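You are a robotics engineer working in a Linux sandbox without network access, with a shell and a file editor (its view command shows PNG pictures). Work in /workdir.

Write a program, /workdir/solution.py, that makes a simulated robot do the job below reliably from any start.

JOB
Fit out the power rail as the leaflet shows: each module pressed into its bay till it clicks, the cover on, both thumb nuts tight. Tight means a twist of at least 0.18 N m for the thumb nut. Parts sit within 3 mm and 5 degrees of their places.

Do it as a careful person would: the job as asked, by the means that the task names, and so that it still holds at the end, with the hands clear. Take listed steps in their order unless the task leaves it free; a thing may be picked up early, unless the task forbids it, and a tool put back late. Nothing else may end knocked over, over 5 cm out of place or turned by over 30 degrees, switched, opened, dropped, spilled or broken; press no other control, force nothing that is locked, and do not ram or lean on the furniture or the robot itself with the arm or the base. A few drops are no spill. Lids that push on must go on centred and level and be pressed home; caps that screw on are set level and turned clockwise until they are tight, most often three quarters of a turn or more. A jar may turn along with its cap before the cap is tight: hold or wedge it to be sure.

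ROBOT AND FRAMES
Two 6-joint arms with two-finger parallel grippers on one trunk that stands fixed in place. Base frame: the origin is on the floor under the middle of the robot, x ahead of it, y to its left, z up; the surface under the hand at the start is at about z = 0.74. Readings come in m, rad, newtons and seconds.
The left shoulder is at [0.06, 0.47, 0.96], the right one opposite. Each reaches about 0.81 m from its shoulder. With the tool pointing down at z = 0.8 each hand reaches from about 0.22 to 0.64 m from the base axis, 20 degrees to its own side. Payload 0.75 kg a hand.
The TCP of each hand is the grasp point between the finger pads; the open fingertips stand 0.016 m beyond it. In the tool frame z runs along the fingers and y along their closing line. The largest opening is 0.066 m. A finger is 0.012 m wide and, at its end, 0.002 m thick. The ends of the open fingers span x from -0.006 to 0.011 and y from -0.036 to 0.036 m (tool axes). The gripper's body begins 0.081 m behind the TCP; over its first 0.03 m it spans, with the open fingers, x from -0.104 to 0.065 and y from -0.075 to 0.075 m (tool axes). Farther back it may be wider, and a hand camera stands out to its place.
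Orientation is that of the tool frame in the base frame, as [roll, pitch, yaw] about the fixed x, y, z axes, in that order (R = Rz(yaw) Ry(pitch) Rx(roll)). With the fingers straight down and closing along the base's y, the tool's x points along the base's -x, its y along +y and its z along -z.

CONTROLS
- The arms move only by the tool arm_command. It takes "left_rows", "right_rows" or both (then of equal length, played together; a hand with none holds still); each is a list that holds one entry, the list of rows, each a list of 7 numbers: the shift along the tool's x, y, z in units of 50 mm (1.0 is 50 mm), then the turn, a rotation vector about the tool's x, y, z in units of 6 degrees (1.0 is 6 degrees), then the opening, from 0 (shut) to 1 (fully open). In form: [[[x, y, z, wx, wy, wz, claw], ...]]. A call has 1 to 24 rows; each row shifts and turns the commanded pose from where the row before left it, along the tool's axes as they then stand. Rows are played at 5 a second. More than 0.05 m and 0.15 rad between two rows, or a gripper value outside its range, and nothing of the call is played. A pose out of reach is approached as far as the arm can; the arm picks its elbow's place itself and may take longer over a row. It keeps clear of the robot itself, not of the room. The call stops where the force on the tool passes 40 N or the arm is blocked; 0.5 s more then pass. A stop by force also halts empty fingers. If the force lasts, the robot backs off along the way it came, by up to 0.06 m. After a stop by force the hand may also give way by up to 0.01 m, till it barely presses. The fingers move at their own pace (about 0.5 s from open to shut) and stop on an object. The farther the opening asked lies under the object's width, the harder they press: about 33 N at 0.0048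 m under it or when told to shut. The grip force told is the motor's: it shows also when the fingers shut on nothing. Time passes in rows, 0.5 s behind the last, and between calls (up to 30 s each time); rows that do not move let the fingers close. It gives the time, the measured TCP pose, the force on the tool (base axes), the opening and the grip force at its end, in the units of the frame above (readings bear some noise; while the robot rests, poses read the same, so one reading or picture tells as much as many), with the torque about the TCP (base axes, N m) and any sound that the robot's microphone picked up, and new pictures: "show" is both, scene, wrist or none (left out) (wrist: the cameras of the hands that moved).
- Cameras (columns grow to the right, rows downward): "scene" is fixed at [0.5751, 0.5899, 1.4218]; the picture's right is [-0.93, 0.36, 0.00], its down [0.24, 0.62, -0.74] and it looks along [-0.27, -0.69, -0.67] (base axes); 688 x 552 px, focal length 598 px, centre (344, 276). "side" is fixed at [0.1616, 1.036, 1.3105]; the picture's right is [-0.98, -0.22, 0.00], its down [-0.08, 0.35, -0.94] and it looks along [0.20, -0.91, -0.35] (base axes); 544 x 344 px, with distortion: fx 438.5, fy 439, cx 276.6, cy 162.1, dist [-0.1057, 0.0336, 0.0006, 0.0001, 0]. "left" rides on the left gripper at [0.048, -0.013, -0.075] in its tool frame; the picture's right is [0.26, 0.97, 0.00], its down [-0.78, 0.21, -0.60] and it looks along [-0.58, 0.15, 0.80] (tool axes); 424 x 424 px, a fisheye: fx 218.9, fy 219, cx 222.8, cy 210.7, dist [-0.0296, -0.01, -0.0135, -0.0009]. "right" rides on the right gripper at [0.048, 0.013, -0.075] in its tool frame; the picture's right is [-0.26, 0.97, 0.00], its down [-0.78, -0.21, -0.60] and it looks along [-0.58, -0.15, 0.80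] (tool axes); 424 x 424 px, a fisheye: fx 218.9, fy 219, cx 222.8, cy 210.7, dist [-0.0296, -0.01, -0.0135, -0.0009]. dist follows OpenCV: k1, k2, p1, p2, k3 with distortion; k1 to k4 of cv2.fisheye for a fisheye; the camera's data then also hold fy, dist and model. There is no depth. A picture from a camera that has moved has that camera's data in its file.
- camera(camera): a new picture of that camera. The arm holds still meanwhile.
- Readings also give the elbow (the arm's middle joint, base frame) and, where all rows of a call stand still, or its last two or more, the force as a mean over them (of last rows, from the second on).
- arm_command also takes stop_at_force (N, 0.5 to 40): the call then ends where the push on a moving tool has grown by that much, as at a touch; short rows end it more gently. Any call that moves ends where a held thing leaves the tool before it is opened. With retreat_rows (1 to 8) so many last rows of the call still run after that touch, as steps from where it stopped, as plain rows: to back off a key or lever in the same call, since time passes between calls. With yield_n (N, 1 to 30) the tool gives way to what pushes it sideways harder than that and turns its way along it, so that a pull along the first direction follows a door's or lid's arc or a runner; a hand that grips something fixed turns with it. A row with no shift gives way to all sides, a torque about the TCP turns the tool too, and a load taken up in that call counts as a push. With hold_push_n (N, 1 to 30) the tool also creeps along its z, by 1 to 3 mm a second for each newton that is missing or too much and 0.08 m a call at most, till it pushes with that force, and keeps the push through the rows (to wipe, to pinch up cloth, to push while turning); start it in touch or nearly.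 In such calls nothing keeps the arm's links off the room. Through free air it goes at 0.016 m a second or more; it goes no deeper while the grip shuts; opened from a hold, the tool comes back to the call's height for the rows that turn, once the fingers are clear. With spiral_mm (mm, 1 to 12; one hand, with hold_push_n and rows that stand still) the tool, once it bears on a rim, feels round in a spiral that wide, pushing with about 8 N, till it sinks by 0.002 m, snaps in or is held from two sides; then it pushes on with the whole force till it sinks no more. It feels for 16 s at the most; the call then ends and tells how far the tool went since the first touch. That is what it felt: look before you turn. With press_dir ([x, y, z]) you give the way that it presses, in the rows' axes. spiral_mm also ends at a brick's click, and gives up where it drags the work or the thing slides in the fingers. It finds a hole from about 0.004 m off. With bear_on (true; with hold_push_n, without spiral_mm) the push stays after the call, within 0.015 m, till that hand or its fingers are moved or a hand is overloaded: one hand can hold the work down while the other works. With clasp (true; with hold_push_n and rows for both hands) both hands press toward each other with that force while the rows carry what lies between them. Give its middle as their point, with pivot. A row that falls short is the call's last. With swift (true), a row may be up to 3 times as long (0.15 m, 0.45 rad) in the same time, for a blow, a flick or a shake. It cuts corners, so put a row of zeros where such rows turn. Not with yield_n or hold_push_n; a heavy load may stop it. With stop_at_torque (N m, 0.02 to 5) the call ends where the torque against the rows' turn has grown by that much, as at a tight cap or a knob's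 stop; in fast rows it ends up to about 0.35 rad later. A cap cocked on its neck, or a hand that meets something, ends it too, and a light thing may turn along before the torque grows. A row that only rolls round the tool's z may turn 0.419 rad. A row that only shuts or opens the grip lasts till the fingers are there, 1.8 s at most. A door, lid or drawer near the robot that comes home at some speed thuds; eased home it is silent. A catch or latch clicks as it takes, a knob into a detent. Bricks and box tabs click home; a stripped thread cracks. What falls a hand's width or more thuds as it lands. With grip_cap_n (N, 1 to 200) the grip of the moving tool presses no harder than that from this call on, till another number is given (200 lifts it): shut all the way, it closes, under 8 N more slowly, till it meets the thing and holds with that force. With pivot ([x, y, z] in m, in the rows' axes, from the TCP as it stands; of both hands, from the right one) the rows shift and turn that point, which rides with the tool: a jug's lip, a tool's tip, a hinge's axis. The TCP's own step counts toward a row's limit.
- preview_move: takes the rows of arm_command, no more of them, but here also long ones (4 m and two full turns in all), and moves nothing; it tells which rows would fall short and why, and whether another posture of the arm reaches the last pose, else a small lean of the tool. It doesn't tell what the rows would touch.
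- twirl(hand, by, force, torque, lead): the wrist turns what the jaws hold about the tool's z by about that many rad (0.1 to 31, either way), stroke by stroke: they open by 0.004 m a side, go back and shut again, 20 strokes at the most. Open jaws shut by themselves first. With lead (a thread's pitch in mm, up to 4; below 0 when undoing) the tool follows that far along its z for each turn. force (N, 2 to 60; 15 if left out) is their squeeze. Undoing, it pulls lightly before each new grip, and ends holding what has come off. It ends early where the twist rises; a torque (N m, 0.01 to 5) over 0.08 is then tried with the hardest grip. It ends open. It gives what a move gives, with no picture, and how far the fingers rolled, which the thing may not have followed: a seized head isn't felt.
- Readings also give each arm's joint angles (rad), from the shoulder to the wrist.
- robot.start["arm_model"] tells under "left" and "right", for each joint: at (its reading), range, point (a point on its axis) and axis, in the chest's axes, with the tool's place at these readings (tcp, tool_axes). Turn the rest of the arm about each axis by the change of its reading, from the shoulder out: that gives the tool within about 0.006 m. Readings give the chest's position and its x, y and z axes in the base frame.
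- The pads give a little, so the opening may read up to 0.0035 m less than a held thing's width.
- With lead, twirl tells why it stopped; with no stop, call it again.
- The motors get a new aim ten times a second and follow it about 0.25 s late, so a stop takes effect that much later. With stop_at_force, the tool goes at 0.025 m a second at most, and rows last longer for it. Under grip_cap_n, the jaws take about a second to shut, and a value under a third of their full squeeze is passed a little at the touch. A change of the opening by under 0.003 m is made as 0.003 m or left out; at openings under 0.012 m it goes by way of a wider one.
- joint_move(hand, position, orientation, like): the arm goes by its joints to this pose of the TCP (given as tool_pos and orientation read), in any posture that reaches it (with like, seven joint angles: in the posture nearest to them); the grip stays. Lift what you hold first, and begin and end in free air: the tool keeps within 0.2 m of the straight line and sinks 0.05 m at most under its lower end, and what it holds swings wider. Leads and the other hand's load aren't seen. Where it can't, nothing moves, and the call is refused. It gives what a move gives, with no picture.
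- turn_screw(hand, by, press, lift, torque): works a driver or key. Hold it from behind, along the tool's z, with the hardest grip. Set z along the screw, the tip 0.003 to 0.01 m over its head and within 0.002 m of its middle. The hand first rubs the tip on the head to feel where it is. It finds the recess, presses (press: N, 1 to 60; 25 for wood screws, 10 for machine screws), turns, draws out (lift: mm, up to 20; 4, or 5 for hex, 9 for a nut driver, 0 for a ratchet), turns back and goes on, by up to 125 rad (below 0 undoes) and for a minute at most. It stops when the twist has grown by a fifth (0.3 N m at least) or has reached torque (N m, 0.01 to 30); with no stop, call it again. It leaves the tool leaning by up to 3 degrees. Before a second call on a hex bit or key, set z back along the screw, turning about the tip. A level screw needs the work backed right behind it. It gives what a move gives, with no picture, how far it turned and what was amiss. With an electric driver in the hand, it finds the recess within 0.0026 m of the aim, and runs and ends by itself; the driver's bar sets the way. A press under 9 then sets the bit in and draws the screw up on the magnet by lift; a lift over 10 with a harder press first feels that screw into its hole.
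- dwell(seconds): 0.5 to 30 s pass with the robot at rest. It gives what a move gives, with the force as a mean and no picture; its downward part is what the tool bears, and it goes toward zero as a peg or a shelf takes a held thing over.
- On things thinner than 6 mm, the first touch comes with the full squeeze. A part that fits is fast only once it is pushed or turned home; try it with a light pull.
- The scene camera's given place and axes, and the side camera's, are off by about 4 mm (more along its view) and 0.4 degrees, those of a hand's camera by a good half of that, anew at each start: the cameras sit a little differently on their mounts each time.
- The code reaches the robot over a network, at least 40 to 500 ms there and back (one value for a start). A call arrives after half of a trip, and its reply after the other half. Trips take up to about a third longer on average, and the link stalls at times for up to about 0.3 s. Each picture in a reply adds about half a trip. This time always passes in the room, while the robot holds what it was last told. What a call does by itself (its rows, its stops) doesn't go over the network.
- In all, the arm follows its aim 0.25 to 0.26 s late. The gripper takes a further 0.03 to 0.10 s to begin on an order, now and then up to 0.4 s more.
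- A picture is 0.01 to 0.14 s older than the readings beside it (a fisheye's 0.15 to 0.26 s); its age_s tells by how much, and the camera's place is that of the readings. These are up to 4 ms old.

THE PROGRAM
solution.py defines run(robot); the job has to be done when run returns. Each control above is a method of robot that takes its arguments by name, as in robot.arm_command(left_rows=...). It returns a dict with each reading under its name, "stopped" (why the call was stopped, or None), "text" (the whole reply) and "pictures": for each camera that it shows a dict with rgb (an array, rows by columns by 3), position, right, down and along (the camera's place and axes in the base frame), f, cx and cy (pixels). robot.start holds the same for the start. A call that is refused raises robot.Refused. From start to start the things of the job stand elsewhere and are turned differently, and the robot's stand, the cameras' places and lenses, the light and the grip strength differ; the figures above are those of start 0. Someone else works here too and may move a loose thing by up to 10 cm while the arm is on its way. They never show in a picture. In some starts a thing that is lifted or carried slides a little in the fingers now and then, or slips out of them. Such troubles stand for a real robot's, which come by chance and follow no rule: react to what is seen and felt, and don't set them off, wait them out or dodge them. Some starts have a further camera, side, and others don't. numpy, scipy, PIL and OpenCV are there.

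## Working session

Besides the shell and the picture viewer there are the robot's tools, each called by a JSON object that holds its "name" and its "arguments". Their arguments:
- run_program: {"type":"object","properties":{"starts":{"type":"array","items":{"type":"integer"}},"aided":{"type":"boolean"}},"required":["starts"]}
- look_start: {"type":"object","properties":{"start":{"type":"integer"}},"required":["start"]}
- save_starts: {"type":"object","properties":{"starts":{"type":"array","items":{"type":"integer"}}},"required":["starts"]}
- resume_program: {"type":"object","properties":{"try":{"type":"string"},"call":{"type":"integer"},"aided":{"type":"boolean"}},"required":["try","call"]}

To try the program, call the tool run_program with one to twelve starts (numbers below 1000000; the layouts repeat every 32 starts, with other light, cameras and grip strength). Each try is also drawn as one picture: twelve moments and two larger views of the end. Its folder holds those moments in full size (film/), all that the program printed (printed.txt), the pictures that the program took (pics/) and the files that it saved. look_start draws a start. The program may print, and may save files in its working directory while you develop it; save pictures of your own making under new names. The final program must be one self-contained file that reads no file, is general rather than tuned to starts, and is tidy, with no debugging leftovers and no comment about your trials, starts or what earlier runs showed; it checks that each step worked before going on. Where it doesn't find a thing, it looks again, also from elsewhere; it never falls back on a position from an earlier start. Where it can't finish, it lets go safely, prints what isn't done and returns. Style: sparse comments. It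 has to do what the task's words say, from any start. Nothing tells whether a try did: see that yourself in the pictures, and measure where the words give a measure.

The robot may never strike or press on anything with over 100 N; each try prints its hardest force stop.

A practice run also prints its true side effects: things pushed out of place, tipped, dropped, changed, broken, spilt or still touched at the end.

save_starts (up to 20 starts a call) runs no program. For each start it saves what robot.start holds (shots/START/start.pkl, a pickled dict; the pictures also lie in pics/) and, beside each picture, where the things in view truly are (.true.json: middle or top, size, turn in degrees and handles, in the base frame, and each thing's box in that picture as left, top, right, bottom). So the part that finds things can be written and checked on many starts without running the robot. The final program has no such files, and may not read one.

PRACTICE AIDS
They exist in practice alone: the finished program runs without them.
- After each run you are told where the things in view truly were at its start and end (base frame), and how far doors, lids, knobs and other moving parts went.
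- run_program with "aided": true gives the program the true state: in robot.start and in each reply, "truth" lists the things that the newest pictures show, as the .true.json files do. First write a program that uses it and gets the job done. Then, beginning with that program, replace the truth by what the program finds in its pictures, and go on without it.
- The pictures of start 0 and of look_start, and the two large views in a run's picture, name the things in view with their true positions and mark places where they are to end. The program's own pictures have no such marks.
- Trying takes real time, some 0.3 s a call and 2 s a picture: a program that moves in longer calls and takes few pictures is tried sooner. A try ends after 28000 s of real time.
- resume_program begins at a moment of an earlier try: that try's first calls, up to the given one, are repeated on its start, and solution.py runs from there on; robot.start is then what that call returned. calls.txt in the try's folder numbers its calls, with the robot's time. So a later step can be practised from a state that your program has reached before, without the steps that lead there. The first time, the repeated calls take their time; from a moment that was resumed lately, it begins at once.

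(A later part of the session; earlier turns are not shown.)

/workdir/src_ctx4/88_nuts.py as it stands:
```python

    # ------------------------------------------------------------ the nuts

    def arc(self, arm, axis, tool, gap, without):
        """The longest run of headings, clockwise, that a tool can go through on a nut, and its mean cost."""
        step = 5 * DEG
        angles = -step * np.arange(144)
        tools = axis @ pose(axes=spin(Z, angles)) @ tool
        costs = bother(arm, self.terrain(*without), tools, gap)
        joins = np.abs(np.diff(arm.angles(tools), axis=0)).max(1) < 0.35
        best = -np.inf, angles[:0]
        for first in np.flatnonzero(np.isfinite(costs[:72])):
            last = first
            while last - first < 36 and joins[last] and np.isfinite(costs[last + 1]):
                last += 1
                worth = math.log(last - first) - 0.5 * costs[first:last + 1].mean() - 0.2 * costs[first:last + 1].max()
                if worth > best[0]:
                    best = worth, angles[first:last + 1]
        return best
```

```bash
cd /workdir && cat src/85_job.py src/87_cover.py
```

```text
# ---------------------------------------------------------------- the job

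class Fitter(Handler):
    def find_rail(self, picture, arm=None):
        """The rail's pose as this picture shows it."""
        others = self.things(self.rail)
        if arm and arm.load:
            others.append(Thing("", arm.load.shape, picture.tool @ arm.grip))
        fit = refit(picture, self.rail.shape, self.rail.T, leeway(2.5, (0.3, 0.3, 0.8)), others)
        note("rail", fit.score, fit.count, offset(fit.T, self.rail.T) * U)  # DEV
        keep(picture, self.rail, fit, others, "rail")  # DEV
        if fit.score < 0.45:
            raise Trouble("the rail is not where it was")
        self.move_rail(fit.T)
        return fit.T

    def look_at_rail(self):
        """Finds the rail from a distance, also where it has been moved."""
        target = place(self.rail.T) + Z * RIM * MM
        nearest = self.nearest_arm(target)
        for arm in (nearest, self.other(nearest)):
            picture = self.view(arm, target, 0.22, 0, 30 * DEG, self.things())
            if picture is None:
                continue
            others = self.things(self.rail)
            fit = refit(picture, self.rail.shape, self.rail.T, leeway(4, (0.5, 0.5, 1.5)), others)
            if fit.score < 0.7:
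                guesses = nudged(self.rail.T, random.normal(size=(30000, 6)) * leeway((45, 45, 2), (0.3, 0.3, 10)))
                fit = surest([fit, search([picture], self.rail.shape, guesses, leeway(3, 1), others, (6, 4, 3, 2))])
            note("rail from afar", fit.score, fit.count, offset(fit.T, self.rail.T) * U)  # DEV
            keep(picture, self.rail, fit, others, "rail")  # DEV
            if fit.score > 0.45:
                self.move_rail(fit.T)
                return
        raise Trouble("the rail is not in sight")

    def measure(self, arm):
        """The rail's pose and the held part's place in the hand, from one picture."""
        picture = arm.shoot()
        self.check_grip(arm, picture)
        return self.find_rail(picture, arm)

    def part_for(self, name, home):
        """The nearest part of that name that is not fitted elsewhere."""
        free = [part for part in self.parts if part.name == name and (part.seat is None or apart(part.seat, home)[0] < 0.04)]
        return min(free, key=lambda part: np.inf if part.T is None else apart(part.T, self.rail.T @ home)[0])

    def sits(self, part, home):
        """Finds the part and tells whether it already sits over its home."""
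        self.find(part)
        found = inv(self.rail.T) @ part.T
        miss = place(found) - place(home)
        guided = norm(miss[:2]) < 0.25 * part.width and miss[2] < part.travel * (1 if tilt(found) < 10 * DEG else 0.6)
        part.seat = shifted(home, Z * max(miss[2], 0)) if guided else None
        return guided

    # ------------------------------------------------------------ a rail that stands too far off

    def awkwardness(self, rails):
        """The strain at the worst bay, for each pose of the rail."""
        grasps, price = Module("white").grasps()
        usual = (grasps[:, 2, 2] < -0.45) & (grasps[:, 2, 0] < 0.01)
        tools = rails[:, None, None] @ pose((np.outer(BAYS, X) + Z * RIM) * MM)[:, None] @ grasps[usual]
        return np.min([arm.strain(tools) + price[usual] for arm in self.arms], (0, 3)).max(1)

    def walk_rail(self, stud, goal):
        """Takes the rail by a stud and swings that end over to its goal."""
        here, there = (apply(T, np.array([stud, 0, STUD_TOP - 6]) * MM) for T in (self.rail.T, goal))
        move, gap = (there - here) * [1, 1, 0], 30 * MM
        if norm(move) < 7 * MM:
            return
        headings, leans = (v.ravel() * DEG for v in np.meshgrid(np.arange(-90, 91, 10), np.arange(0, 61, 5)))
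        axes = tool_axes(headings, leans)
        tools, terrain = pose(here - axes @ NIP, axes), self.terrain()
        costs = np.array([bother(arm, terrain, tools, gap) + bother(arm, self.terrain(self.rail), shifted(tools, move), gap)
                          + 0.3 * leans ** 2 for arm in self.arms])
        if not np.isfinite(costs.min()):
            return
        hand, best = np.unravel_index(costs.argmin(), costs.shape)
        arm, on_rail = self.arms[hand], inv(self.rail.T) @ tools[best]
        note("walk", arm.side, costs.min(), headings[best] / DEG, leans[best] / DEG, move * 1e3)  # DEV
        self.take_turn(arm)
        arm.open(gap)
        self.travel(arm, shifted(tools[best], Z * 25 * MM))
        tool = self.find_rail(arm.shoot()) @ on_rail
        arm.go(tool, 6 * MM)
        arm.settle(tool, MM, 2)
        arm.open(0)
        note("   gap", arm.gap * 1e3, offset(arm.T, tool) * U, arm.force)  # DEV
        if arm.gap > 2 * MM:
            began, aim = place(arm.T), shifted(tool, move + Z * 3 * MM)
            for _ in range(3):
                arm.go(aim, 4 * MM, free=False)
                note("   moved", offset(arm.T, tool) * U, arm.force)  # DEV
                short = (began + move - place(arm.T)) * [1, 1, 0]
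                if norm(short) < 3 * MM:
                    break
                aim = shifted(aim, short * min(0.9, 12 * MM / norm(short)))
            move = (place(arm.T) - began) * [1, 1, 0]
            swing = np.cross(self.rail.T[:3, 0], move) / (2.15 * stud * MM)
            self.move_rail(shifted(turned(self.rail.T, swing, here), move))
        arm.follow(arm.T, free=False, rest=0)
        arm.open(gap)
        arm.go(shifted(arm.T, Z * 30 * MM))
        self.look_at_rail()

    def bring_rail_near(self):
        """Where a bay is at the end of the arms' reach, moves the rail a few centimetres on its board."""
        if self.awkwardness(self.rail.T[None])[0] < 0.8:
            return
        along, back, yaw = (v.ravel() for v in np.meshgrid(range(-20, 21, 10), range(-40, 1, 8), range(-10, 11, 2)))
        shifts = np.stack([along, back, 0 * yaw], 1) * MM
        rails = self.board @ pose(shifts - BOARD_AT, spin(Z, yaw * DEG))
        footprint = np.array(list(itertools.product(np.linspace(-142, 142, 30), (-29, 0, 29), [3]))) * MM
        free = (self.terrain(self.rail).headroom(apply(rails, footprint), 12 * MM) > 0) & (norm(shifts) < 39 * MM)
        costs = np.where(free, self.awkwardness(rails) + 2 * norm(shifts) + 0.02 * np.abs(yaw), np.inf)
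        note("rail goal", costs.min(), shifts[costs.argmin()] * 1e3, yaw[costs.argmin()])  # DEV
        if np.isfinite(costs.min()):
            for stud in 2 * sorted(STUDS, key=lambda stud: stud * yaw[costs.argmin()]):
                self.walk_rail(stud, rails[costs.argmin()])

    # ------------------------------------------------------------ the modules

    def slot_in(self, arm, mouth):
        """Dips the module's near front corner into the bay and slides it into the bay's corner, where the rest follows."""
        lead, centre = np.array([-arm.outward, -1.0, 0.0]), place(arm.grip)
        # About the closing line the module gives way in the fingers, which adds to the slant.
        axis = np.cross(Z, lead) * (4.0 - np.abs(arm.grip[1, :3]))

        def tool(forward, height, slant, twist=0.0):
            slanted = turned(np.eye(4), (axis * slant + Z * twist) * DEG, lead * 22.5 * MM)
            return mouth @ shifted(slanted, (lead * forward + Z * height) * MM) @ inv(arm.grip)

        def depth():
            return -(inv(mouth) @ arm.T @ arm.grip)[2, 3]

        arm.go(tool(-2.2, 3, 1), 5 * MM)
        arm.settle(tool(-2.2, 3, 1), MM, 2)
        note("   start", offset(arm.T, tool(-2.2, 3, 1)) * U)  # DEV
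        for marks in ([(-2.2, -3, 1), (1.6, -4.5, 1), (1.0, -7, 0.8)], [(1.5, -7, 0.8, 1.5), (1.5, -7, 0.8, -1.5), (1.0, -7, 0.8)]):
            marks = [arm.T] + [tool(*mark) for mark in marks]
            path = np.concatenate([arm.line(a, b, 1.5 * MM) for a, b in zip(marks, marks[1:])])
            arm.bear(path, np.outer(np.minimum(np.arange(len(path)) / 3, 2.5), -Z), centre)
            note("   step", offset(inv(mouth) @ arm.T @ arm.grip, np.eye(4)) * U, arm.force)  # DEV
            if depth() > 2.5 * MM:
                break
        arm.bear(arm.line(arm.T, tool(0, -min(9, depth() / MM + 5), 0), 1.5 * MM), -3 * Z, centre)
        note("   level", offset(inv(mouth) @ arm.T @ arm.grip, np.eye(4)) * U, arm.force)  # DEV
        if 2.5 * MM < depth() < 7 * MM:
            arm.bear(arm.line(arm.T, tool(0, -9, 0), 1.5 * MM), -6 * Z, centre)
        note("   end", offset(inv(mouth) @ arm.T @ arm.grip, np.eye(4)) * U, arm.force)  # DEV
        if depth() < 4 * MM:
            return False
        self.check_grip(arm, arm.shoot())
        corners = apply(inv(mouth) @ arm.T @ arm.grip, arm.load.shape.solids()[0][::2])
        note("   corners", corners[:, 2] * 1e3)  # DEV
        return corners[:, 2].max() < -3 * MM

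    def insert(self, part, bay):
        """Leaves the module standing in its bay."""
        mouth = pose(np.array([bay, 0, RIM]) * MM)
        arm = self.fetch(part, self.rail.T @ mouth)
        self.travel(arm, self.rail.T @ shifted(mouth, Z * 10 * MM) @ inv(arm.grip))
        for _ in range(4):
            rail = self.measure(arm)
            distance, angle = apart(rail @ mouth, arm.T @ arm.grip)
            if distance > 25 * MM or angle > 20 * DEG:
                raise Trouble(f"the {part.name} is not held as it was")
            if self.slot_in(arm, rail @ mouth):
                self.let_go(arm, part.width + 4 * MM)
                part.seat = shifted(mouth, -Z * 10 * MM)
                part.T = self.rail.T @ part.seat
                return
            arm.go(shifted(arm.T, Z * (rail[2, 3] + (RIM + 8) * MM - (arm.T @ arm.grip)[2, 3])), 3 * MM, free=False)
            arm.go(rail @ shifted(mouth, Z * 8 * MM) @ inv(arm.grip), 3 * MM)
        part.tally = -0.3
        raise Trouble(f"the {part.name} does not go into its bay")

    def height_in_bay(self, arm, part):
        """How far the module stands above its bay's floor."""
        picture = arm.shoot()
        rail = self.find_rail(picture)
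        home = pose(place(part.seat) * [1, 0, 0] + Z * FLOOR * MM)
        fit = refit(picture, part.shape, rail @ shifted(home, Z * 6 * MM), leeway((0.8, 0.8, 8), (1.2, 1.2, 0.6)), self.things(part))
        miss = offset(inv(rail) @ fit.T, home)
        note("in bay", fit.score, fit.count, miss * U)  # DEV
        keep(picture, part, fit, self.things(part), "bay")  # DEV
        if fit.score < 0.4:
            raise Trouble(f"the {part.name} is not in its bay")
        part.seat = shifted(home, Z * max(miss[2], 0))
        part.T = self.rail.T @ part.seat
        return miss[2]

    def press_home(self, part):
        """Tells whether the module is seen to be home or is heard to click."""
        gap = 28 * MM if part.colour == "red" else 0.0
        headings = np.arange(70, 111, 10) if part.colour == "red" else np.arange(0, 180, 10)
        top = Z * MODULE_TOP * MM
        arm, tool, corner = self.fingertips_on(apply(part.T, top), gap, headings * DEG)
        on_top = inv(part.T) @ tool
        self.take_turn(arm)
        self.travel(arm, shifted(tool, Z * 12 * MM))
        height = self.height_in_bay(arm, part)
        if height < 0.5 * LATCH * MM:
            return True
        arm.open(gap)
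        above, latch = (shifted(part.T @ on_top, Z * z) for z in (4 * MM, min(LATCH * MM - height, 0)))
        arm.go(above, 5 * MM)
        arm.settle(above, MM, 2)
        arm.bear(arm.line(above, latch, 2 * MM), -3 * Z, corner)
        outward = unit((place(latch) - arm.chain.shoulder) * [1, 1, 0])
        force = 8.0
        for sway in (0, 0, 0, 0, 0, 0, 5, -5, 0):
            force += min(7, 34 - arm.force[2])
            finished = arm.bear(shifted(latch, Z * (arm.T[2, 3] - latch[2, 3])), sway * outward - force * Z, corner, rest=2)
            note("push", force, sway, offset(arm.T, latch) * U, arm.force, arm.force @ outward)  # DEV
            clicked = "snap" in arm.heard
            if clicked or not finished or arm.T[2, 3] < latch[2, 3] - 7.5 * MM:
                break
        arm.go(shifted(arm.T, Z * 18 * MM), 6 * MM, free=False)
        arm.open(28 * MM)
        return clicked

    def fit_module(self, colour, bay):
        home = pose(np.array([bay, 0, FLOOR]) * MM)
        part = self.part_for(colour + " module", home)
        self.bring_rail_near()
        if not self.sits(part, home):
            self.insert(part, bay)
        if not any(self.press_home(part) for _ in range(3)):
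            raise Trouble(f"the {part.name} does not click home")
        self.rail.shape = self.rail.shape.joined((part.shape, place(home) + Z * MM))
        self.parts.remove(part)

    # ------------------------------------------------------------ the cover

    def take_cover(self):
        cover = self.cover
        tools, price = cover.grasps()
        for _ in range(4):
            terrain, choices = self.terrain(), []
            for arm, end, turn in itertools.product(self.arms, (np.eye(4), HALF_TURN), (np.eye(4), HALF_TURN)):
                goal = self.rail.T @ shifted(turn, Z * STUD_TOP * MM)
                cost = (bother(arm, terrain, shifted(cover.T @ end @ tools, Z * 3 * MM), cover.opening) + price
                        + bother(arm, terrain, goal @ tools, cover.width + 4 * MM) + 3 * apart(cover.T @ end, goal)[1])
                choices.append((cost.min(), arm, cover.T @ end, tools[cost.argmin()], turn))
            cost, arm, cover.T, tool, turn = min(choices, key=lambda choice: choice[0])
            note("cover plan", arm.side, cost, 180 - tilt(tool) / DEG)  # DEV
            if not np.isfinite(cost):
                cover.T = min((cover.T, cover.T @ HALF_TURN), key=lambda T: apply(T, cover.middle)[0] + 0.1 * self.whim())
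                self.drag(cover)
            elif self.pick(arm, cover, cover.T @ tool):
                return arm, turn
            self.setbacks += 1
        raise Trouble("the cover cannot be taken")

    def thread_cover(self, arm, turn):
        """Lowers the held end over its stud, then swings the far end to and fro till it sinks over the other."""
        holes = np.outer(STUDS, X * MM)
        rail, near = self.measure(arm) @ turn, apply(arm.grip, holes[0])

        def tool(height, far, yaw=0.0, aside=0.0):
            slope = (height - far) / (STUDS[1] - STUDS[0])
            cover = shifted(turned(np.eye(4), Y * slope + Z * yaw * DEG, holes[0]), (Z * height + aside) * MM)
            return rail @ cover @ inv(arm.grip)

        def heights():
            return apply(inv(rail) @ arm.T @ arm.grip, holes)[:, 2] / MM

        def bear(marks, force):
            marks = [arm.T] + marks
            arm.bear(np.concatenate([arm.line(a, b, 1.5 * MM) for a, b in zip(marks, marks[1:])]), -force * Z, near)
            note("   cover", (apply(inv(rail) @ arm.T @ arm.grip, holes) - holes) * 1e3, arm.force)  # DEV

        aside = np.zeros(3)
        for wanted in (0 * X, 0 * X, *(1.3 * QUARTERS[..., 1])):
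            aside = aside + wanted
            arm.go(tool(STUD_TOP + 3, STUD_TOP + 10, 0, aside), 4 * MM)
            arm.settle(tool(STUD_TOP + 3, STUD_TOP + 10, 0, aside), MM, 1)
            note("   start", (apply(inv(rail) @ arm.T @ arm.grip, holes) - holes) * 1e3, arm.force)  # DEV
            bear([tool(STUD_TOP - 4, STUD_TOP + 5, 0, aside)], 0.5)
            if heights()[0] < STUD_TOP - 2.5:
                break
            aside = aside - (apply(inv(rail) @ arm.T @ arm.grip, holes[0]) - holes[0]) / MM * [1, 1, 0]
        else:
            return False
        low = STUD_TOP - 6
        for sweep in (0.8, 1.6):
            bear([tool(low, STUD_TOP + 2 - k, sweep * math.sin(k * math.pi / 4) * min(1, 2.5 - k / 4)) for k in range(9)], 1.0)
            self.check_grip(arm, arm.shoot())
            note("   heights", heights())  # DEV
            if heights()[1] < STUD_TOP - 3:
                return True
        return False

    def put_cover_on(self):
        arm, turn = self.take_cover()
        for _ in range(4):
            self.travel(arm, self.rail.T @ shifted(turn, Z * (STUD_TOP + 35) * MM) @ inv(arm.grip))
            if self.thread_cover(arm, turn):
                self.let_go(arm, self.cover.width + 5 * MM)
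                self.cover.seat = pose(Z * BLOCK * MM)
                self.move_rail(self.rail.T)
                return
            arm.go(shifted(arm.T, Z * 20 * MM), 4 * MM, free=False)
        raise Trouble("the cover does not go over the studs")

    def cover_ends(self):
        """How far the cover's holes are from their places on the rail."""
        picture = self.view(self.nearest_arm(self.cover.centre), place(self.cover.T), 0.18, 0, 40 * DEG, self.things())
        if picture is None:
            raise Trouble("the cover cannot be seen")
        home, holes = self.find_rail(picture) @ pose(Z * BLOCK * MM), np.outer(STUDS, X * MM)
        others = self.things(self.cover)
        fit = refit(picture, COVER, shifted(home, Z * 3 * MM), leeway((2, 2, 5), (2, 1, 0.6)), others)
        keep(picture, self.cover, fit, others, "seat")  # DEV
        ends = apply(inv(home) @ fit.T, holes) - holes
        note("cover seat", fit.score, fit.count, ends * 1e3)  # DEV
        if fit.score < self.cover.least:
            raise Trouble("the cover is not on the rail")
        self.cover.T = fit.T
        return ends

    def fit_cover(self):
        cover = self.cover
        if not self.sits(cover, pose(Z * BLOCK * MM)):
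            self.put_cover_on()
        for _ in range(3):
            heights = self.cover_ends()[:, 2]
            if heights.max() < 3.5 * MM:
                self.rail.shape, cover.T, cover.seat = CLOSED, None, None
                return
            point = apply(cover.T, np.array([0.86 * STUDS[heights.argmax()], 0, COVER_TOP]) * MM)
            arm, tool, corner = self.fingertips_on(point, 0.0, np.arange(70, 111, 10) * DEG)
            self.take_turn(arm)
            arm.open(0)
            self.travel(arm, shifted(tool, Z * 10 * MM))
            arm.bear(arm.line(arm.T, shifted(tool, -Z * 5 * MM), 3 * MM), -5 * Z, corner)
            arm.go(shifted(tool, Z * 25 * MM), 6 * MM, free=False)
            arm.open(cover.opening)
        raise Trouble("the cover does not go right down")
```

```bash
cd /workdir && cat src/88_nuts.py src/90_run.py src/60_terrain.py
```

```text
    # ------------------------------------------------------------ the nuts

    SPREAD = 42 * MM

    def make_room(self, nut):
        """Moves a nut that could not well be taken once the rail is full."""
        found = apply(inv(self.rail.T), nut.centre)
        if abs(found[0]) > 0.2 or abs(found[1]) > 0.1:
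            return
        self.find(nut)
        goal = self.rail.T @ pose(np.array([STUDS[int(found[0] > 0)], 0, STUD_TOP]) * MM)
        shape, self.rail.shape = self.rail.shape, CLOSED
        later = Plan(self, nut, goal)
        self.rail.shape = shape
        if later.first_grasp()[0] > Plan(self, nut, goal).first_grasp()[0] + 0.9:
            arm, _ = self.take(nut, goal)
            self.put_down(arm, *later.best_rest(arm)[1:])

    def arc(self, arm, terrain, axis, tool):
        """The best clockwise run of the tool round an upright axis: its worth, first heading and span."""
        step = 5 * DEG
        tools = axis @ pose(axes=spin(Z, -step * np.arange(108))) @ tool
        costs = bother(arm, terrain, tools, self.SPREAD)
        costs[1:][np.abs(np.diff(arm.angles(tools), axis=0)).max(1) > 0.35] = np.inf
        runs = [(first, costs[first:first + count]) for first in range(72) for count in range(1, 35)]
        return max((math.log(len(run)) - 0.5 * run.mean() - 0.3 * run.max(), -step * first, step * (len(run) - 1))
                   for first, run in runs)

    def stroke(self, arm, centre, span):
        """Turns the hand clockwise round the centre."""
        path = turned(arm.T, np.outer(np.linspace(0, -span, math.ceil(span / 0.14) + 1), Z), centre)
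        arm.bear(path, -1.5 * Z, apply(inv(arm.T), centre))

    def steps_round(self, arm, centre, span):
        return turned(arm.T, np.outer(-np.arange(7 * DEG, span, 7 * DEG), Z), centre)

    def idle_twist(self, arm, centre, span):
        """What the twist reads in a stroke through the air."""
        twists = []
        for T in self.steps_round(arm, centre, min(span, 45 * DEG)):
            arm.follow(T)
            twists.append(arm.twist)
        note("   idle", np.array(twists))  # DEV
        return np.median(twists)

    def felt_stroke(self, arm, centre, span, idle):
        """A stroke in short steps that ends a little after the twist has risen. Tells the greatest twist."""
        point, twists = apply(inv(arm.T), centre), []
        for T in self.steps_round(arm, centre, span):
            finished = arm.bear(T, -1.5 * Z, point)
            twists.append(arm.twist - idle)
            if not finished or max(twists[:-4], default=0) > 0.15:
                break
        note("   twists", np.array(twists), arm.gap * 1e3)  # DEV
        return max(twists)

    def feel_onto_stud(self, arm, top, way):
        """Rests the held nut on the stud beside its hole, then slides it to and fro. Tells whether it sank."""
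        across = unit((top @ inv(arm.grip))[:3, 1] * [1, 1, 0]) * way

        def tool(height, along, aside=0.0):
            return shifted(top, (Z * height + across * along + np.cross(Z, across) * aside) * MM) @ inv(arm.grip)

        def height():
            return (arm.T[2, 3] - tool(0, 0)[2, 3]) / MM

        def bear(*marks):
            marks = [arm.T, *marks]
            arm.bear(np.concatenate([arm.line(a, b, 0.8 * MM) for a, b in zip(marks, marks[1:])]), -2.5 * Z, place(arm.grip))
            note("   feel", offset(arm.T, tool(0, 0)) * U, arm.force)  # DEV

        arm.go(tool(3, -3.5), 4 * MM)
        arm.settle(tool(3, -3.5), MM, 2)
        note("   start", offset(arm.T, tool(0, 0)) * U, arm.force, across)  # DEV
        bear(tool(-1.5, -3.5))
        bear(tool(height() - 1, -3.5))
        rest, along = height(), -2.5
        for aside in (0, 1.2, -1.2, 2.4, -2.4):
            bear(tool(height() - 1, along, aside), tool(height() - 1, -along, aside))
            along = -along
            if height() < rest - 1.2:
                bear(tool(height() - 1, 0, aside))
                return height() < rest - 1.9
        return False

    def start_nut(self, nut, home):
        """Sets the nut on its stud and gives it a first turn."""
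        top = shifted(home, Z * (STUD_TOP * MM - home[2, 3]))
        arm = self.fetch(nut, self.rail.T @ top)
        _, heading, span = self.arc(arm, self.terrain(), self.rail.T @ top, inv(arm.grip))
        note("first arc", heading / DEG, span / DEG, "lean", 180 - tilt(arm.grip) / DEG)  # DEV
        top = top @ pose(axes=spin(Z, heading))
        self.travel(arm, self.rail.T @ shifted(top, Z * 12 * MM) @ inv(arm.grip))
        for way in SIDES * 2:
            sank = self.feel_onto_stud(arm, self.measure(arm) @ top, way)
            rail = self.measure(arm)
            miss = place(inv(rail) @ arm.T @ arm.grip) - place(top)
            note("   on stud", sank, miss * 1e3, tilt(arm.T @ arm.grip) / DEG)  # DEV
            if miss[2] < (-2 if sank else -4) * MM and norm(miss[:2]) < 2.5 * MM:
                break
            arm.go(shifted(arm.T, Z * 14 * MM), 3 * MM, free=False)
        else:
            raise Trouble("the thumb nut does not go onto its stud")
        upright = rail @ shifted(top, Z * miss[2])
        arm.bear(upright @ inv(arm.grip), -1.5 * Z, place(arm.grip))
        arm.load, nut.T, nut.seat = None, upright, shifted(top, -Z * 3.5 * MM)
        self.stroke(arm, nut.centre, span)
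        arm.open(self.SPREAD)
        arm.go(shifted(arm.T, Z * 25 * MM))

    def height_on_stud(self, arm, nut, home):
        """How far the nut stands above the cover."""
        picture = arm.shoot()
        rail = self.find_rail(picture)
        others = self.things(nut)
        fit = refit(picture, NUT, rail @ nut.seat, leeway((1, 1, 1.5), 2), others)
        miss = place(inv(rail) @ fit.T) - place(home)
        note("nut", fit.score, fit.count, miss * 1e3, tilt(inv(rail) @ fit.T) / DEG)  # DEV
        keep(picture, nut, fit, others, "nut")  # DEV
        if fit.score < 0.4 or norm(miss[:2]) > 3 * MM:
            raise Trouble("the thumb nut is not on its stud")
        nut.seat = shifted(home, Z * max(miss[2], 0))
        nut.T = pose(place(fit.T), self.rail.T[:3, :3])
        return miss[2]

    def screw_down(self, nut, home):
        """Runs the nut down stroke by stroke, and on till the fingers have slipped on it under a firm twist."""
        terrain, tools = self.terrain(nut), shifted(nut.grasps()[0], Z * MM)
        tools = tools[(tools[:, 0, 2] > -0.01) & (tools[:, 2, 2] < -0.7)]
        choices = [(self.arc(arm, terrain, self.rail.T @ home, tool), arm, tool) for arm in self.arms for tool in tools]
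        (_, heading, span), arm, tool = max(choices, key=lambda choice: choice[0])
        note("arc", arm.side, heading / DEG, span / DEG, "lean", 180 - tilt(tool) / DEG)  # DEV
        if span < 20 * DEG:
            raise Trouble("no hand can turn the thumb nut")

        def around(turn, lift):
            return pose(place(nut.T) + Z * lift * MM, self.rail.T[:3, :3] @ spin(Z, heading - turn)) @ tool

        def swing_back():
            turn = apart(arm.T, around(0, 0))[1]
            arm.follow(around(np.linspace(turn, 0, math.ceil(turn / 0.14) + 1), 6))

        self.take_turn(arm)
        arm.open(self.SPREAD)
        self.travel(arm, around(0, 20))
        idle, firm = self.idle_twist(arm, nut.centre, span), 0
        for _ in range(math.ceil(8 * 2 * math.pi / span) + 4):
            swing_back()
            height = self.height_on_stud(arm, nut, home)
            arm.go(around(0, 0), 4 * MM)
            arm.settle(around(0, 0), 2.2 * MM, 2)
            note("   at", offset(arm.T, around(0, 0)) * U)  # DEV
            arm.open(0)
            gripped = abs(arm.gap - nut.width + 1.5 * MM) < 2.5 * MM
            if gripped and height > 0.6 * MM:
                self.stroke(arm, nut.centre, span)
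            elif gripped:
                twist = self.felt_stroke(arm, nut.centre, span, idle)
                firm += int(twist > TIGHT + 0.03) + int(twist > TIGHT + 0.1)
            note("   stroke", arm.twist, firm, offset(arm.T, around(apart(arm.T, around(0, 0))[1], 0))[:3] * 1e3, arm.gap * 1e3)  # DEV
            gripped = gripped and arm.gap > 20 * MM
            arm.open(self.SPREAD)
            if not gripped:
                raise Trouble("the fingers do not hold the thumb nut")
            if firm >= 3:
                arm.go(shifted(arm.T, Z * 25 * MM))
                return
        raise Trouble("the thumb nut does not come tight")

    def fit_nut(self, stud):
        home = pose(np.array([stud, 0, BLOCK + COVER_TOP]) * MM)
        nut = self.part_for("thumb nut", home)
        if not self.sits(nut, home):
            self.start_nut(nut, home)
        self.screw_down(nut, home)

    # ------------------------------------------------------------ going on after trouble

    def withdraw(self):
        """Lifts the hands and puts down what they hold. What has slipped out is taken to lie right below."""
        for part in self.things(self.rail, self.leaflet):
            if part.seat is None:
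                drop = self.terrain(part).headroom(apply(part.T, part.shape.edges[:, 0]), 0)
                part.T = shifted(part.T, -Z * max(drop, 0))
        for arm in self.arms:
            if arm.T[2, 3] < BOARD_TOP + 0.12:
                arm.go(shifted(arm.T, Z * 40 * MM), 8 * MM, free=False)
            if arm.load:
                self.put_aside(arm)
            arm.open(max(arm.gap, self.SPREAD))

    def attempt(self, step, *arguments):
        self.setbacks = 0
        for tries_left in range(7, -1, -1):
            try:
                if tries_left < 7:
                    self.withdraw()
                    self.look_at_rail()
                return step(*arguments)
            except Trouble as trouble:
                note("TROUBLE", trouble)  # DEV
                if not tries_left:
                    raise
                print(f"Trying again, as {trouble}.")
                self.setbacks += 1

    def prepare(self):
        for part in self.parts:
            if part.T is None:
                self.seek(part)
        self.bring_rail_near()
        for part in self.parts:
            if isinstance(part, Nut):
                self.make_room(part)

    def stand_back(self):
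        """Leaves the hands empty and clear. What cannot be put aside is lowered till it touches."""
        try:
            self.withdraw()
        except Trouble:
            for arm in self.arms:
                if arm.load:
                    arm.load = None
                    arm.go(shifted(arm.T, Z * (BOARD_TOP + 10 * MM - arm.T[2, 3])), 6 * MM, free=False, stop_at_force=12)
                    arm.open(WIDEST)
                    arm.go(shifted(arm.T, Z * 60 * MM))
        for arm in self.arms if self.leaflet else ():
            self.park(arm)


def run(robot):
    fitter = Fitter(robot)
    todo = [(f"the {colour} module of bay {k + 1}", fitter.fit_module, colour, BAYS[k]) for k, colour in enumerate(ORDER)]
    todo += [("the cover", fitter.fit_cover), ("the left thumb nut", fitter.fit_nut, STUDS[0]),
             ("the right thumb nut", fitter.fit_nut, STUDS[1])]
    try:
        fitter.survey()
        fitter.attempt(fitter.prepare)
        checkpoint(fitter, "survey")  # DEV
        while todo:
            fitter.attempt(*todo[0][1:])
            todo.pop(0)
            checkpoint(fitter, f"done{7 - len(todo)}")  # DEV
        print("The modules are home, the cover is on and both thumb nuts are tight.")
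    except (Trouble, robot.Refused) as trouble:
        print(f"Stopped, as {trouble}. Not done: {', '.join(step[0] for step in todo)}.")
    try:
        fitter.stand_back()
    except (Trouble, robot.Refused) as trouble:
        print(f"The hands are not back at rest, as {trouble}.")


# ---------------------------------------------------------------- things and the room between them

class Thing:
    """Its seat is its pose on the rail, once it is there."""

    def __init__(self, name, shape, T):
        self.name, self.shape, self.T, self.seat = name, shape, T, None


class Terrain:
    """A height map of the table with what stands on it. Beyond the given reach to each side, other people's things may stand."""

    CELL = 2 * MM
    CORNER = np.array([0.0, -0.8])
    SIZE = (500, 800)

    def __init__(self, board, leaflet, things, reach):
        cells = np.stack(np.meshgrid(*(np.arange(n) for n in self.SIZE), [0], indexing="ij"), -1)[:, :, 0]
        points = cells * self.CELL + [*self.CORNER, 0]
        along, back, _ = np.moveaxis(apply(inv(board), points), -1, 0)
        height = np.where(back < -0.175, -0.02, 0.01 * ((np.abs(along) < 0.31) & (np.abs(back) < 0.105)))
        height = np.where((np.abs(np.abs(along) - 0.1) < 0.006) & (np.abs(back + 0.058) < 0.035), 0.022, height)
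        beyond = np.maximum(reach[0] - along, along - reach[1])
        height = np.where(beyond > 0, np.where(beyond > 0.065, 0.12, 0.03), height)
        along, back, _ = np.moveaxis(apply(inv(level(leaflet)), points), -1, 0)
        height = np.where((np.abs(along) < 0.218) & (back > -0.008), np.minimum(0.026 + 1.75 * back, 0.28), height)
        self.height = np.float32(board[2, 3] - 0.01 + height)
        for thing in things:
            for solid in thing.shape.solids():
                corners = apply(thing.T, solid)
                patch = np.zeros(self.SIZE, np.uint8)
                cv2.fillConvexPoly(patch, cv2.convexHull(self.cells(corners)[:, ::-1]), 1)
                self.height = np.maximum(self.height, patch * np.float32(corners[:, 2].max()))
        self.grown = {}

    def cells(self, points):
        cells = np.round((points[..., :2] - self.CORNER) / self.CELL).astype(np.int32)
        return np.clip(cells, 0, np.array(self.SIZE, np.int32) - 1)

    def top(self, points, margin):
        """The highest level within the margin of each point; with a margin below zero, the lowest."""
        radius = round(margin / self.CELL)
        if radius not in self.grown:
            disc = cv2.getStructuringElement(cv2.MORPH_ELLIPSE, (2 * abs(radius) + 1,) * 2)
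            self.grown[radius] = (cv2.dilate if radius > 0 else cv2.erode)(self.height, disc)
        cells = self.cells(points)
        return self.grown[radius][cells[..., 0], cells[..., 1]]

    def headroom(self, points, margin):
        return (points[..., 2] - self.top(points, margin)).min(-1)

    def clears(self, tools, gap, aside=0.0, above=0.0):
        """Whether the hand at each pose stays clear, with so much more to spare sideways and below."""
        blades = np.vstack(both_fingers(BLADE, gap))
        body = np.vstack(both_fingers(KNUCKLE, gap) + BODY)
        return ((self.headroom(apply(tools, blades), 2 * MM + aside) > 1.5 * MM + above)
                & (self.headroom(apply(tools, body), 6 * MM + aside) > 4 * MM + above))

    def open_between(self, eyes, target, keep_off):
        along = np.linspace(0, 1, 30)[:, None]
        near = target + unit(eyes - target) * keep_off
        return self.headroom(near[:, None] + along * (eyes - near)[:, None], 2 * MM) > 0
```

```bash
cd /workdir && cat src/65_sight.py src/40_parts.py
```

```text
# ---------------------------------------------------------------- the loose parts

FACES = rot(np.array([0 * X, X, -X, Y, -Y, 2 * X]) * math.pi / 2)
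QUARTERS = spin(Z, np.arange(4) * math.pi / 2)
HALF_TURN = pose(axes=QUARTERS[2])


class Part(Thing):
    """Width is what the jaws span, middle the point between them. Turns are those that leave its looks the same.

    Travel is how far above its home it is already guided by the rail. A fit counts from the least score on."""

    least = 0.42
    turns = np.array([0, 180]) * DEG
    doubt = leeway(3, 3)
    play = leeway((1.5, 0.5, 1.5), (0.4, 0.8, 0.4))
    slide = leeway((4, 0.5, 4), (0.4, 7, 0.4))

    def __init__(self, name, shape, width, middle):
        super().__init__(name, shape, None)
        self.width, self.middle, self.opening = width * MM, np.array(middle) * MM, (width + 11) * MM

    @property
    def centre(self):
        return apply(self.T, self.middle)

    @property
    def upright(self):
        return self.T is None or self.T[2, 2] > 0.7

    def poses(self, centres, axes):
        return pose(centres - axes @ self.middle, axes)

    def update(self, T):
        """Takes a new pose; of those that look alike, the one nearest to the old."""
        turns = T @ pose(axes=spin(Z, self.turns))
        self.T = turns[apart(turns, self.T)[1].argmin()]

    def weigh_sides(self, picture, others):
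        pass

    def at_rest(self, T):
        """A part that lies nearly flat on a face lies quite flat."""
        up = T[2, :3]
        return turned(T, T[:3, :3] @ np.cross(self.flat(up), up), apply(T, self.middle))

    def flat(self, up):
        return np.round(up) * (np.abs(up).max() > math.cos(5 * DEG))

    def squared(self, grip):
        """The jaws centre a part and set it square to themselves."""
        closing = grip[1, :3]
        grip = turned(grip, grip[:3, :3] @ np.cross(self.across(closing), closing), apply(grip, self.middle))
        return shifted(grip, -Y * apply(grip, self.middle)[1])

    def across(self, closing):
        return np.round(closing)


class SmallPart(Part):
    """Found by its tint, and may lie on any face. Reversed, it looks the same but for a mark: a rib or a boss.

    The tally is the evidence that the mark is on the side it is thought to be on."""

    tally = 0.0

    def update(self, T):
        old = self.T
        super().update(T)
        self.tally *= apart(self.T, old)[1] < 25 * DEG

    def weigh_sides(self, picture, others):
        """Adds what a picture tells of the mark's side, and reverses the part's frame if that is the other one."""
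        self.tally += self.mark(picture, self.T, others) - self.mark(picture, self.T @ self.reverse, others)
        if self.tally < 0:
            self.T, self.tally = self.T @ self.reverse, -self.tally

    def tinted(self, picture):
        return np.log(picture.rgb + 10) @ np.float32(self.tint)

    def peaks(self, pictures, board, height, terrain, others):
        """Free places at this height whose colour stands out like the part's, the clearest first."""
        cell = 4 * MM
        grid = np.stack(np.meshgrid(np.arange(-0.46, 0.46, cell), np.arange(-0.2, 0.24, cell), [0.0]), -1)[:, :, 0]
        points = apply(board, grid) * [1, 1, 0] + Z * height
        free = terrain.top(points, 0.25 * self.width) < height + 15 * MM
        size = self.width / cell
        layers = [np.full(free.shape, np.nan)]
        for picture in pictures:
            tint = sample(self.tinted(picture), picture.project(points))
            shown = picture.shows(points) & (norm(points - place(picture.T)) < 0.42)
            for other in others:
                shown &= ~other.shape.hides(apply(inv(other.T), points), apply(inv(other.T), place(picture.T)), MM)
            if shown.any():
                tint = np.uint8(np.clip((tint - np.median(tint[shown])) * 60 + 128, 0, 255))
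                around = cv2.medianBlur(np.where(shown, tint, np.uint8(128)), 2 * int(1.1 * size) + 1)
                layers.append(np.where(shown, (tint.astype(np.float32) - around) / 60, np.nan))
        response = np.nansum(np.clip(layers, -0.2, 0.7), 0) / (np.isfinite(layers).sum(0) + 0.5)
        response = cv2.GaussianBlur(np.float32(response), (0, 0), 0.25 * size)
        crest = (response >= cv2.dilate(response, np.ones((2 * int(0.5 * size) + 1,) * 2))) & (response > 0.04) & free
        return points[crest][np.argsort(-response[crest])]

    def contrast(self, pictures, T):
        """How much the part's colour stands out where it is thought to be."""
        ring = spin(Z, np.arange(16) * math.pi / 8)[..., 0] * self.width
        centre, contrasts = apply(T, self.middle), []
        for picture in pictures:
            across = np.cross(ring, unit(centre - place(picture.T)))
            inner, outer = centre + 0.35 * across, centre + 1.3 * self.width * unit(across)
            tint = self.tinted(picture)
            inner, outer = (sample(tint, picture.project(p))[picture.shows(p)] for p in (inner, outer))
            if len(inner) > 5 and len(outer) > 3:
                contrasts.append(np.percentile(inner, 70) - np.median(outer))
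        return np.median(contrasts) if contrasts else 0.0

    def locate(self, pictures, centre, others):
        """The part's pose, if its middle is within about a centimetre of the given place."""
        count, fits = 3000, []
        for faces in (FACES[:1], FACES[1:]):
            axes = rot(random.normal(size=(count, 3)) * [0.17, 0.17, 0]) @ spin(Z, random.uniform(0, 2 * math.pi, count))
            guesses = self.poses(centre + random.normal(size=(count, 3)) * 0.13 * self.width, axes @ random.choice(faces, count))
            fits.append(search(pictures, self.shape, guesses, leeway(1.5, 0.2 / self.width), others, finalists=4))
        rivals = self.poses(apply(surest(fits).T, self.middle), surest(fits).T[:3, :3] @ self.lookalikes)
        return surest(fits + [refine(pictures, self.shape, T, leeway(4, 8), others, (4, 3, 2, 1.5)) for T in rivals])

    def alike(self, T):
        """All poses in which it would do as well as in the given one."""
        return T[..., None, :, :] @ pose(axes=spin(Z, self.free_turns))


class Module(SmallPart):
    TINTS = {"red": (1, -1, 0), "blue": (-1, 0, 1), "white": (0, 0, 1)}
    travel = 22 * MM
    reverse = HALF_TURN
    lookalikes = (QUARTERS[:2, None] @ FACES).reshape(-1, 3, 3).swapaxes(1, 2)
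    free_turns = np.zeros(1)
    rest_turns = np.arange(0, 360, 15) * DEG
    sides = FACES[[1, 3, 4]]

    def __init__(self, colour):
        super().__init__(colour + " module", MODULES[colour], 45, (0, 0, 23))
        self.colour, self.tint = colour, self.TINTS[colour]

    def mark(self, picture, T, others):
        """Above zero where the back face shows a rib, below zero where it is plain."""
        eye = apply(inv(T), place(picture.T)) - np.array([0, 22.5, 11]) * MM
        marks = []
        for x in (0, -11 * MM, 11 * MM):
            at = T @ pose(X * x)
            edges = picture.visible(RIB, at, others)
            if len(edges) < 20 or eye[1] < 0.3 * norm(eye):
                return 0.0
            marks.append(picture.steps(*picture.trace(edges, at), edges[:, 3], 1.0)[1].mean())
        note("   rib", np.array(marks), norm(eye) * 1e3, unit(eye))  # DEV
        return np.clip((marks[0] - min(marks[1:]) - 0.21) / 0.12, -1, 2) * eye[1] / norm(eye) * (0.15 / norm(eye)) ** 2

    def grasps(self):
        """Poses of the tool in the part's frame, and what each costs. The fingers stay above or beside the rib."""
        widest = 70 if self.upright else 180
        quarters, leans = (v.ravel() for v in np.meshgrid(range(4), np.arange(-widest, widest + 1, 10) * DEG))
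        axes = tool_axes(quarters * math.pi / 2, leans)
        points = np.where((np.abs(leans) < 125 * DEG)[:, None], np.outer(35 - 3.5 * (quarters % 2), Z),
                          24 * Z - 14 * QUARTERS[quarters, :, 0] * np.sign(leans)[:, None])
        price = 0.3 * np.sin(leans) ** 2
        if not self.upright:
            ends = (spin(Z, np.arange(0, 360, 15) * DEG)[:, None] @ FACES[1:3]).reshape(-1, 3, 3)
            axes, points = np.concatenate([axes, ends]), np.concatenate([points, 23 * Z - 6 * ends[..., 2]])
            price = np.append(price, np.ones(len(ends)))
        return pose(points * MM - axes @ PAD, axes), price


class Nut(SmallPart):
    tint = (0, 1, -1)
    travel = 12 * MM
    reverse = pose(Z * 20 * MM, FACES[5])
    lookalikes = FACES[[0, 5]]
    turns = np.arange(0, 360, 2) * DEG
    free_turns = np.arange(0, 360, 10) * DEG
    rest_turns = np.zeros(1)
    sides = FACES[3:4]

    def __init__(self):
        super().__init__("thumb nut", NUT, 26, (0, 0, 10))

    def mark(self, picture, T, others):
        """Above zero where the underside shows a boss, below zero where it is plain."""
        eye = apply(inv(T), place(picture.T))
        edges = picture.visible(BOSS, T, others)
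        if len(edges) < 20 or -eye[2] < 0.35 * norm(eye):
            return 0.0
        seen = picture.steps(*picture.trace(edges, T), edges[:, 3], 1.5)[1].mean()
        note("   boss", seen, norm(eye) * 1e3, unit(eye))  # DEV
        return np.clip((seen - 0.55) / 0.15, -1, 1) * (0.15 / norm(eye)) ** 2 * (norm(eye) < 0.22)

    def flat(self, up):
        return unit(up * [1, 1, 0]) if abs(up[2]) < 0.15 else np.round(up) * (abs(up[2]) > math.cos(9 * DEG))

    def across(self, closing):
        return unit(closing * [1, 1, 0])

    def grasps(self):
        leans = np.arange(-172.5, 181, 7.5) * DEG
        axes = tool_axes(0 * leans, leans)
        return pose(np.outer(8.4 + 2.2 * np.cos(leans), Z * MM) - axes @ NIP, axes), 0.3 * np.sin(leans) ** 2


class Cover(Part):
    """It is held by an end piece, with one finger in the outer window."""

    least = 0.55
    travel = 6 * MM
    doubt = leeway((3, 3, 2), (0.6, 0.6, 1.2))
    play = leeway((1.5, 0.8, 1.5), (0.8, 1.5, 0.6))
    slide = leeway((4, 1, 4), (2, 7, 2))

    def __init__(self):
        super().__init__("cover", COVER, 45.35, (-119.3, 0, 4))

    def flat(self, up):
        return Z * (up[2] > math.cos(1.2 * DEG))

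    def peaks(self, pictures, board, height, terrain, others):
        """It is large enough to be looked for from the board's middle."""
        return [place(board) * [1, 1, 0] + Z * height]

    def contrast(self, pictures, T):
        return 1.0

    def locate(self, pictures, centre, others):
        """The cover's pose, if it lies roughly along the rail within about a decimetre of the given place."""
        guesses = nudged(pose(centre, QUARTERS[3]), random.normal(size=(40000, 6)) * leeway((60, 80, 8), (3, 3, 12)))
        return search(pictures, self.shape, guesses, leeway(3, 1.2), others, (6, 4, 3, 2))

    def grasps(self):
        leans = np.tile(np.arange(0, 51, 5), 2) * DEG
        headings = np.repeat([90, -90], len(leans) // 2) * DEG
        axes = tool_axes(headings, leans)
        across = np.sin(headings) * (4.5 * np.tan(leans) - 5.25 * np.cos(leans))
        return pose(self.middle * X + (np.outer(across, Y) + 1.5 * Z) * MM - axes @ HEEL, axes), leans ** 2


# ---------------------------------------------------------------- the kit
# Each part has its origin in the middle of its underside, x along the rail to the right and y to the back.

ORDER = ("red", "white", "white", "blue")
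BAYS = (-76.5, -25.5, 25.5, 76.5)
STUDS = (-124.0, 124.0)
FLOOR, RIM, BLOCK, STUD_TOP = 8.0, 34.0, 46.0, 63.0
LATCH = 9.5
TIGHT = 0.18
SHOULDER, MODULE_TOP, COVER_TOP, NUT_TOP = 37.4, 46.0, 8.0, 16.0
BOARD_AT, COVER_AT = np.array([0, -60, 0]) * MM, np.array([0, -118, 12]) * MM
BOARD_TOP = 0.75
LEAFLET_SLOPE = np.array([0, math.cos(60 * DEG), math.sin(60 * DEG)])


def rail_shape():
    shape = Shape(4)
    shape.rectangle((0, 0, RIM), 142, 29, trim=7)
    shape.rectangle((0, -29, 17), 100, 6.6, DARK, v=Z)
    for k in SIDES:
        shape.box((-142, k * 22.9, 0), (142, k * 29, RIM))
        shape.box((k * 99.4, -29, 0), (k * 142, 29, RIM))
        shape.box((k * 108.5, -21.8, RIM), (k * 139.5, 21.8, BLOCK))
        shape.rectangle((k * 124, 0, BLOCK), 15.5, 21.8, trim=3)
        shape.barrel((k * 124, 0, BLOCK), 3, STUD_TOP - BLOCK)
    for x in BAYS:
        shape.box((x + 22.9, -29, 0), (x + 28.1, 29, RIM))
        shape.line((x - 22, -22.9, RIM), (x + 22, -22.9, RIM), Y, DARK)
        shape.line((x - 4, 25.9, RIM), (x + 4, 25.9, RIM), -Y, DARK, 0)
        for k in SIDES:
            shape.line((x + k * 22.9, -22, RIM), (x + k * 22.9, 22, RIM), -k * X, DARK)
            shape.line((x + k * 4, 22.9, RIM), (x + k * 22.9, 22.9, RIM), -Y, DARK)
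            shape.line((x + k * 3.7, 23, RIM), (x + k * 3.7, 26, RIM), -k * X, DARK)
            for y in (-11, 0, 11):
                shape.line((x - 10, y + k * 1.7, 8.4), (x + 10, y + k * 1.7, 8.4), -k * Y, WARM)
    return shape


def cover_shape():
    shape = Shape(5)
    shape.rectangle((0, 0, 0), 142, 29, DARK, 7)
    shape.rectangle((0, 0, COVER_TOP), 142, 29, trim=7)
    for k in SIDES:
        shape.box((-142, k * 20.15, 0), (142, k * 29, COVER_TOP))
        shape.box((k * 96.65, -29, 0), (k * 142, 29, COVER_TOP))
        shape.circle((k * 124, 0, COVER_TOP), 3.5)
    for x in BAYS:
        shape.box((x + 20.15, -29, 0), (x + 30.85, 29, COVER_TOP))
        shape.rectangle((x, 0, 0), 20.15, 20.15, LIGHT, 2)
        shape.rectangle((x, 0, COVER_TOP), 20.15, 20.15, trim=2)
    return shape


def closed_shape():
    """The rail with its modules and its cover."""
    shape, top = Shape(4), BLOCK + COVER_TOP
    shape.box((-142, -29, 0), (142, 29, RIM))
    shape.box((-139.5, -22, RIM), (139.5, 22, BLOCK))
    shape.box((-142, -29, BLOCK + 0.5), (142, 29, top))
    shape.rectangle((0, -29, 17), 100, 6.6, DARK, v=Z)
    shape.rectangle((0, 0, BLOCK + 0.5), 142, 29, trim=7)
    shape.rectangle((0, 0, top), 142, 29, trim=7)
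    for x, colour in zip(BAYS, ORDER):
        shape.rectangle((x, 0, top + 0.8), 19.65, 19.65, X if colour == "red" else Z, 2)
    for x in STUDS:
        shape.barrel((x, 0, top), 3, STUD_TOP - top - 0.5)
    return shape


def board_shape():
    shape = Shape(9)
    shape.rectangle((0, 0, 0), 305.5, 100.7, -WARM, 4)
    return shape


def leaflet_shape():
    """The origin is the middle of its lower edge."""
    shape = Shape(14)
    shape.rectangle(150 * LEAFLET_SLOPE, 210, 150, Z, 8, LEAFLET_SLOPE)
    for length in range(20, 300, 40):
        shape.box((-208, length * LEAFLET_SLOPE[1] + 2, -8), (208, 190, length * LEAFLET_SLOPE[2]))
    return shape


def module_shape(colour):
    """A module without its rib."""
    shape = Shape(3.5)
    shape.box((-22.5, -22.5, 0), (22.5, 22.5, SHOULDER))
    shape.box((-19.4, -19.4, SHOULDER), (19.4, 19.4, MODULE_TOP - 0.9))
    for half, low, high in ((22.5, 0.8, SHOULDER), (19.4, SHOULDER, MODULE_TOP)):
        shape.rectangle((0, 0, high), half, half, trim=2)
        for i, k in itertools.product(SIDES, SIDES):
            shape.line((i * half, k * half, low), (i * half, k * half, high), X)
    shape.rectangle((0, 0, 0.8), 22.5, 22.5, trim=2)
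    if colour == "red":
        shape.rectangle((0, 0, MODULE_TOP + 0.45), 9.5, 13.5, -X)
    for k in SIDES:
        if colour == "white":
            shape.circle((k * 9.5, 0, MODULE_TOP - 0.9), 2.4, DARK, 10)
        if colour == "blue":
            shape.rectangle((0, k * 8, MODULE_TOP + 0.4), 6.7, 3, -Z, 0)
    return shape


def rib_shape():
    shape = Shape(1.2)
    shape.box((-3.1, 22.5, 0), (3.1, 25, 22))
    shape.box((-22.5, -22.5, 0), (22.5, 22.5, SHOULDER))
    shape.rectangle((0, 25, 11), 3.1, 11, trim=0.3, v=Z)
    shape.rectangle((0, 22.5, 11), 3.1, 11, trim=0.3, v=Z)
    return shape


def boss_shape():
    shape = Shape(2)
    shape.barrel((0, 0, 0), 8, 4)
    for z in (0, 4):
        shape.circle((0, 0, z), 8, count=24)
    return shape


def nut_shape():
    shape = Shape(2)
    for radius, low, high in ((8, 0, 4), (13, 4, NUT_TOP)):
        shape.barrel((0, 0, low), radius, high - low)
        shape.circle((0, 0, low), radius, count=3 * radius)
    shape.circle((0, 0, NUT_TOP), 13, count=39)
    for z in (0, NUT_TOP):
        shape.circle((0, 0, z), 3.15, DARK, 14)
    return shape


RAIL, COVER, CLOSED, BOARD, LEAFLET = rail_shape(), cover_shape(), closed_shape(), board_shape(), leaflet_shape()
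RIB, BOSS, NUT = rib_shape(), boss_shape(), nut_shape()
MODULES = {colour: module_shape(colour) for colour in ORDER}
KIT = RAIL.joined((COVER, COVER_AT), (BOARD, BOARD_AT))


# ---------------------------------------------------------------- the hand

def taper(near, far, steps, across=3):
    """Points on a solid between two cross-sections, each (x from, x to, y from, y to, z) in mm."""
    points = []
    for x0, x1, y0, y1, z in np.linspace(near, far, steps):
        points += itertools.product(np.linspace(x0, x1, across), (y0, y1), [z])
    return np.array(points) * MM


PAD = np.array([3, 0, 9]) * MM
NIP = np.array([3, 0, 13]) * MM
TIP = np.array([3, 0, 17]) * MM
HEEL = np.array([8.25, 0, 17]) * MM
WIDEST = 66 * MM
BLADE = taper((-2, 8.5, 0, 2, 17), (-21, 19, 5, 24.5, -37), 8)
KNUCKLE = taper((-21, 23, 5, 26, -36), (-26, 30, 6, 26, -66), 3)
BODY = [taper((-30, 30, -76, 76, -68), (-30, 30, -76, 76, -102), 2),
        taper((-30, 30, -35, 35, -68), (-30, 30, -35, 35, -102), 2),
        taper((38, 65, -30, 30, -62), (38, 65, -30, 30, -95), 2),
        taper((38, 65, -10, 10, -62), (38, 65, -10, 10, -95), 2),
        taper((-112, -30, -23, 23, -82), (-112, -30, -23, 23, -135), 2, 5),
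        taper((-35, 35, -35, 35, -130), (-35, 35, -35, 35, -235), 4)]


def both_fingers(points, gap):
    return [(points + Y * gap / 2) * [1, k, 1] for k in SIDES]


def finger_shape(gap):
    shape = Shape(2)
    for k in SIDES:
        y = gap / 2 / MM
        shape.line((-1.9, k * (y + 0.2), 15.6), (-23.6, k * (y + 6.1), -44.4), X, DARK)
        shape.line((8, k * (y + 2.1), 17.6), (15.7, k * (y + 17), -19.4), -X, DARK)
        shape.line((0, k * (y + 0.2), 17.2), (7, k * (y + 0.2), 17.2), -Z, DARK, 0.4)
    return shape
```

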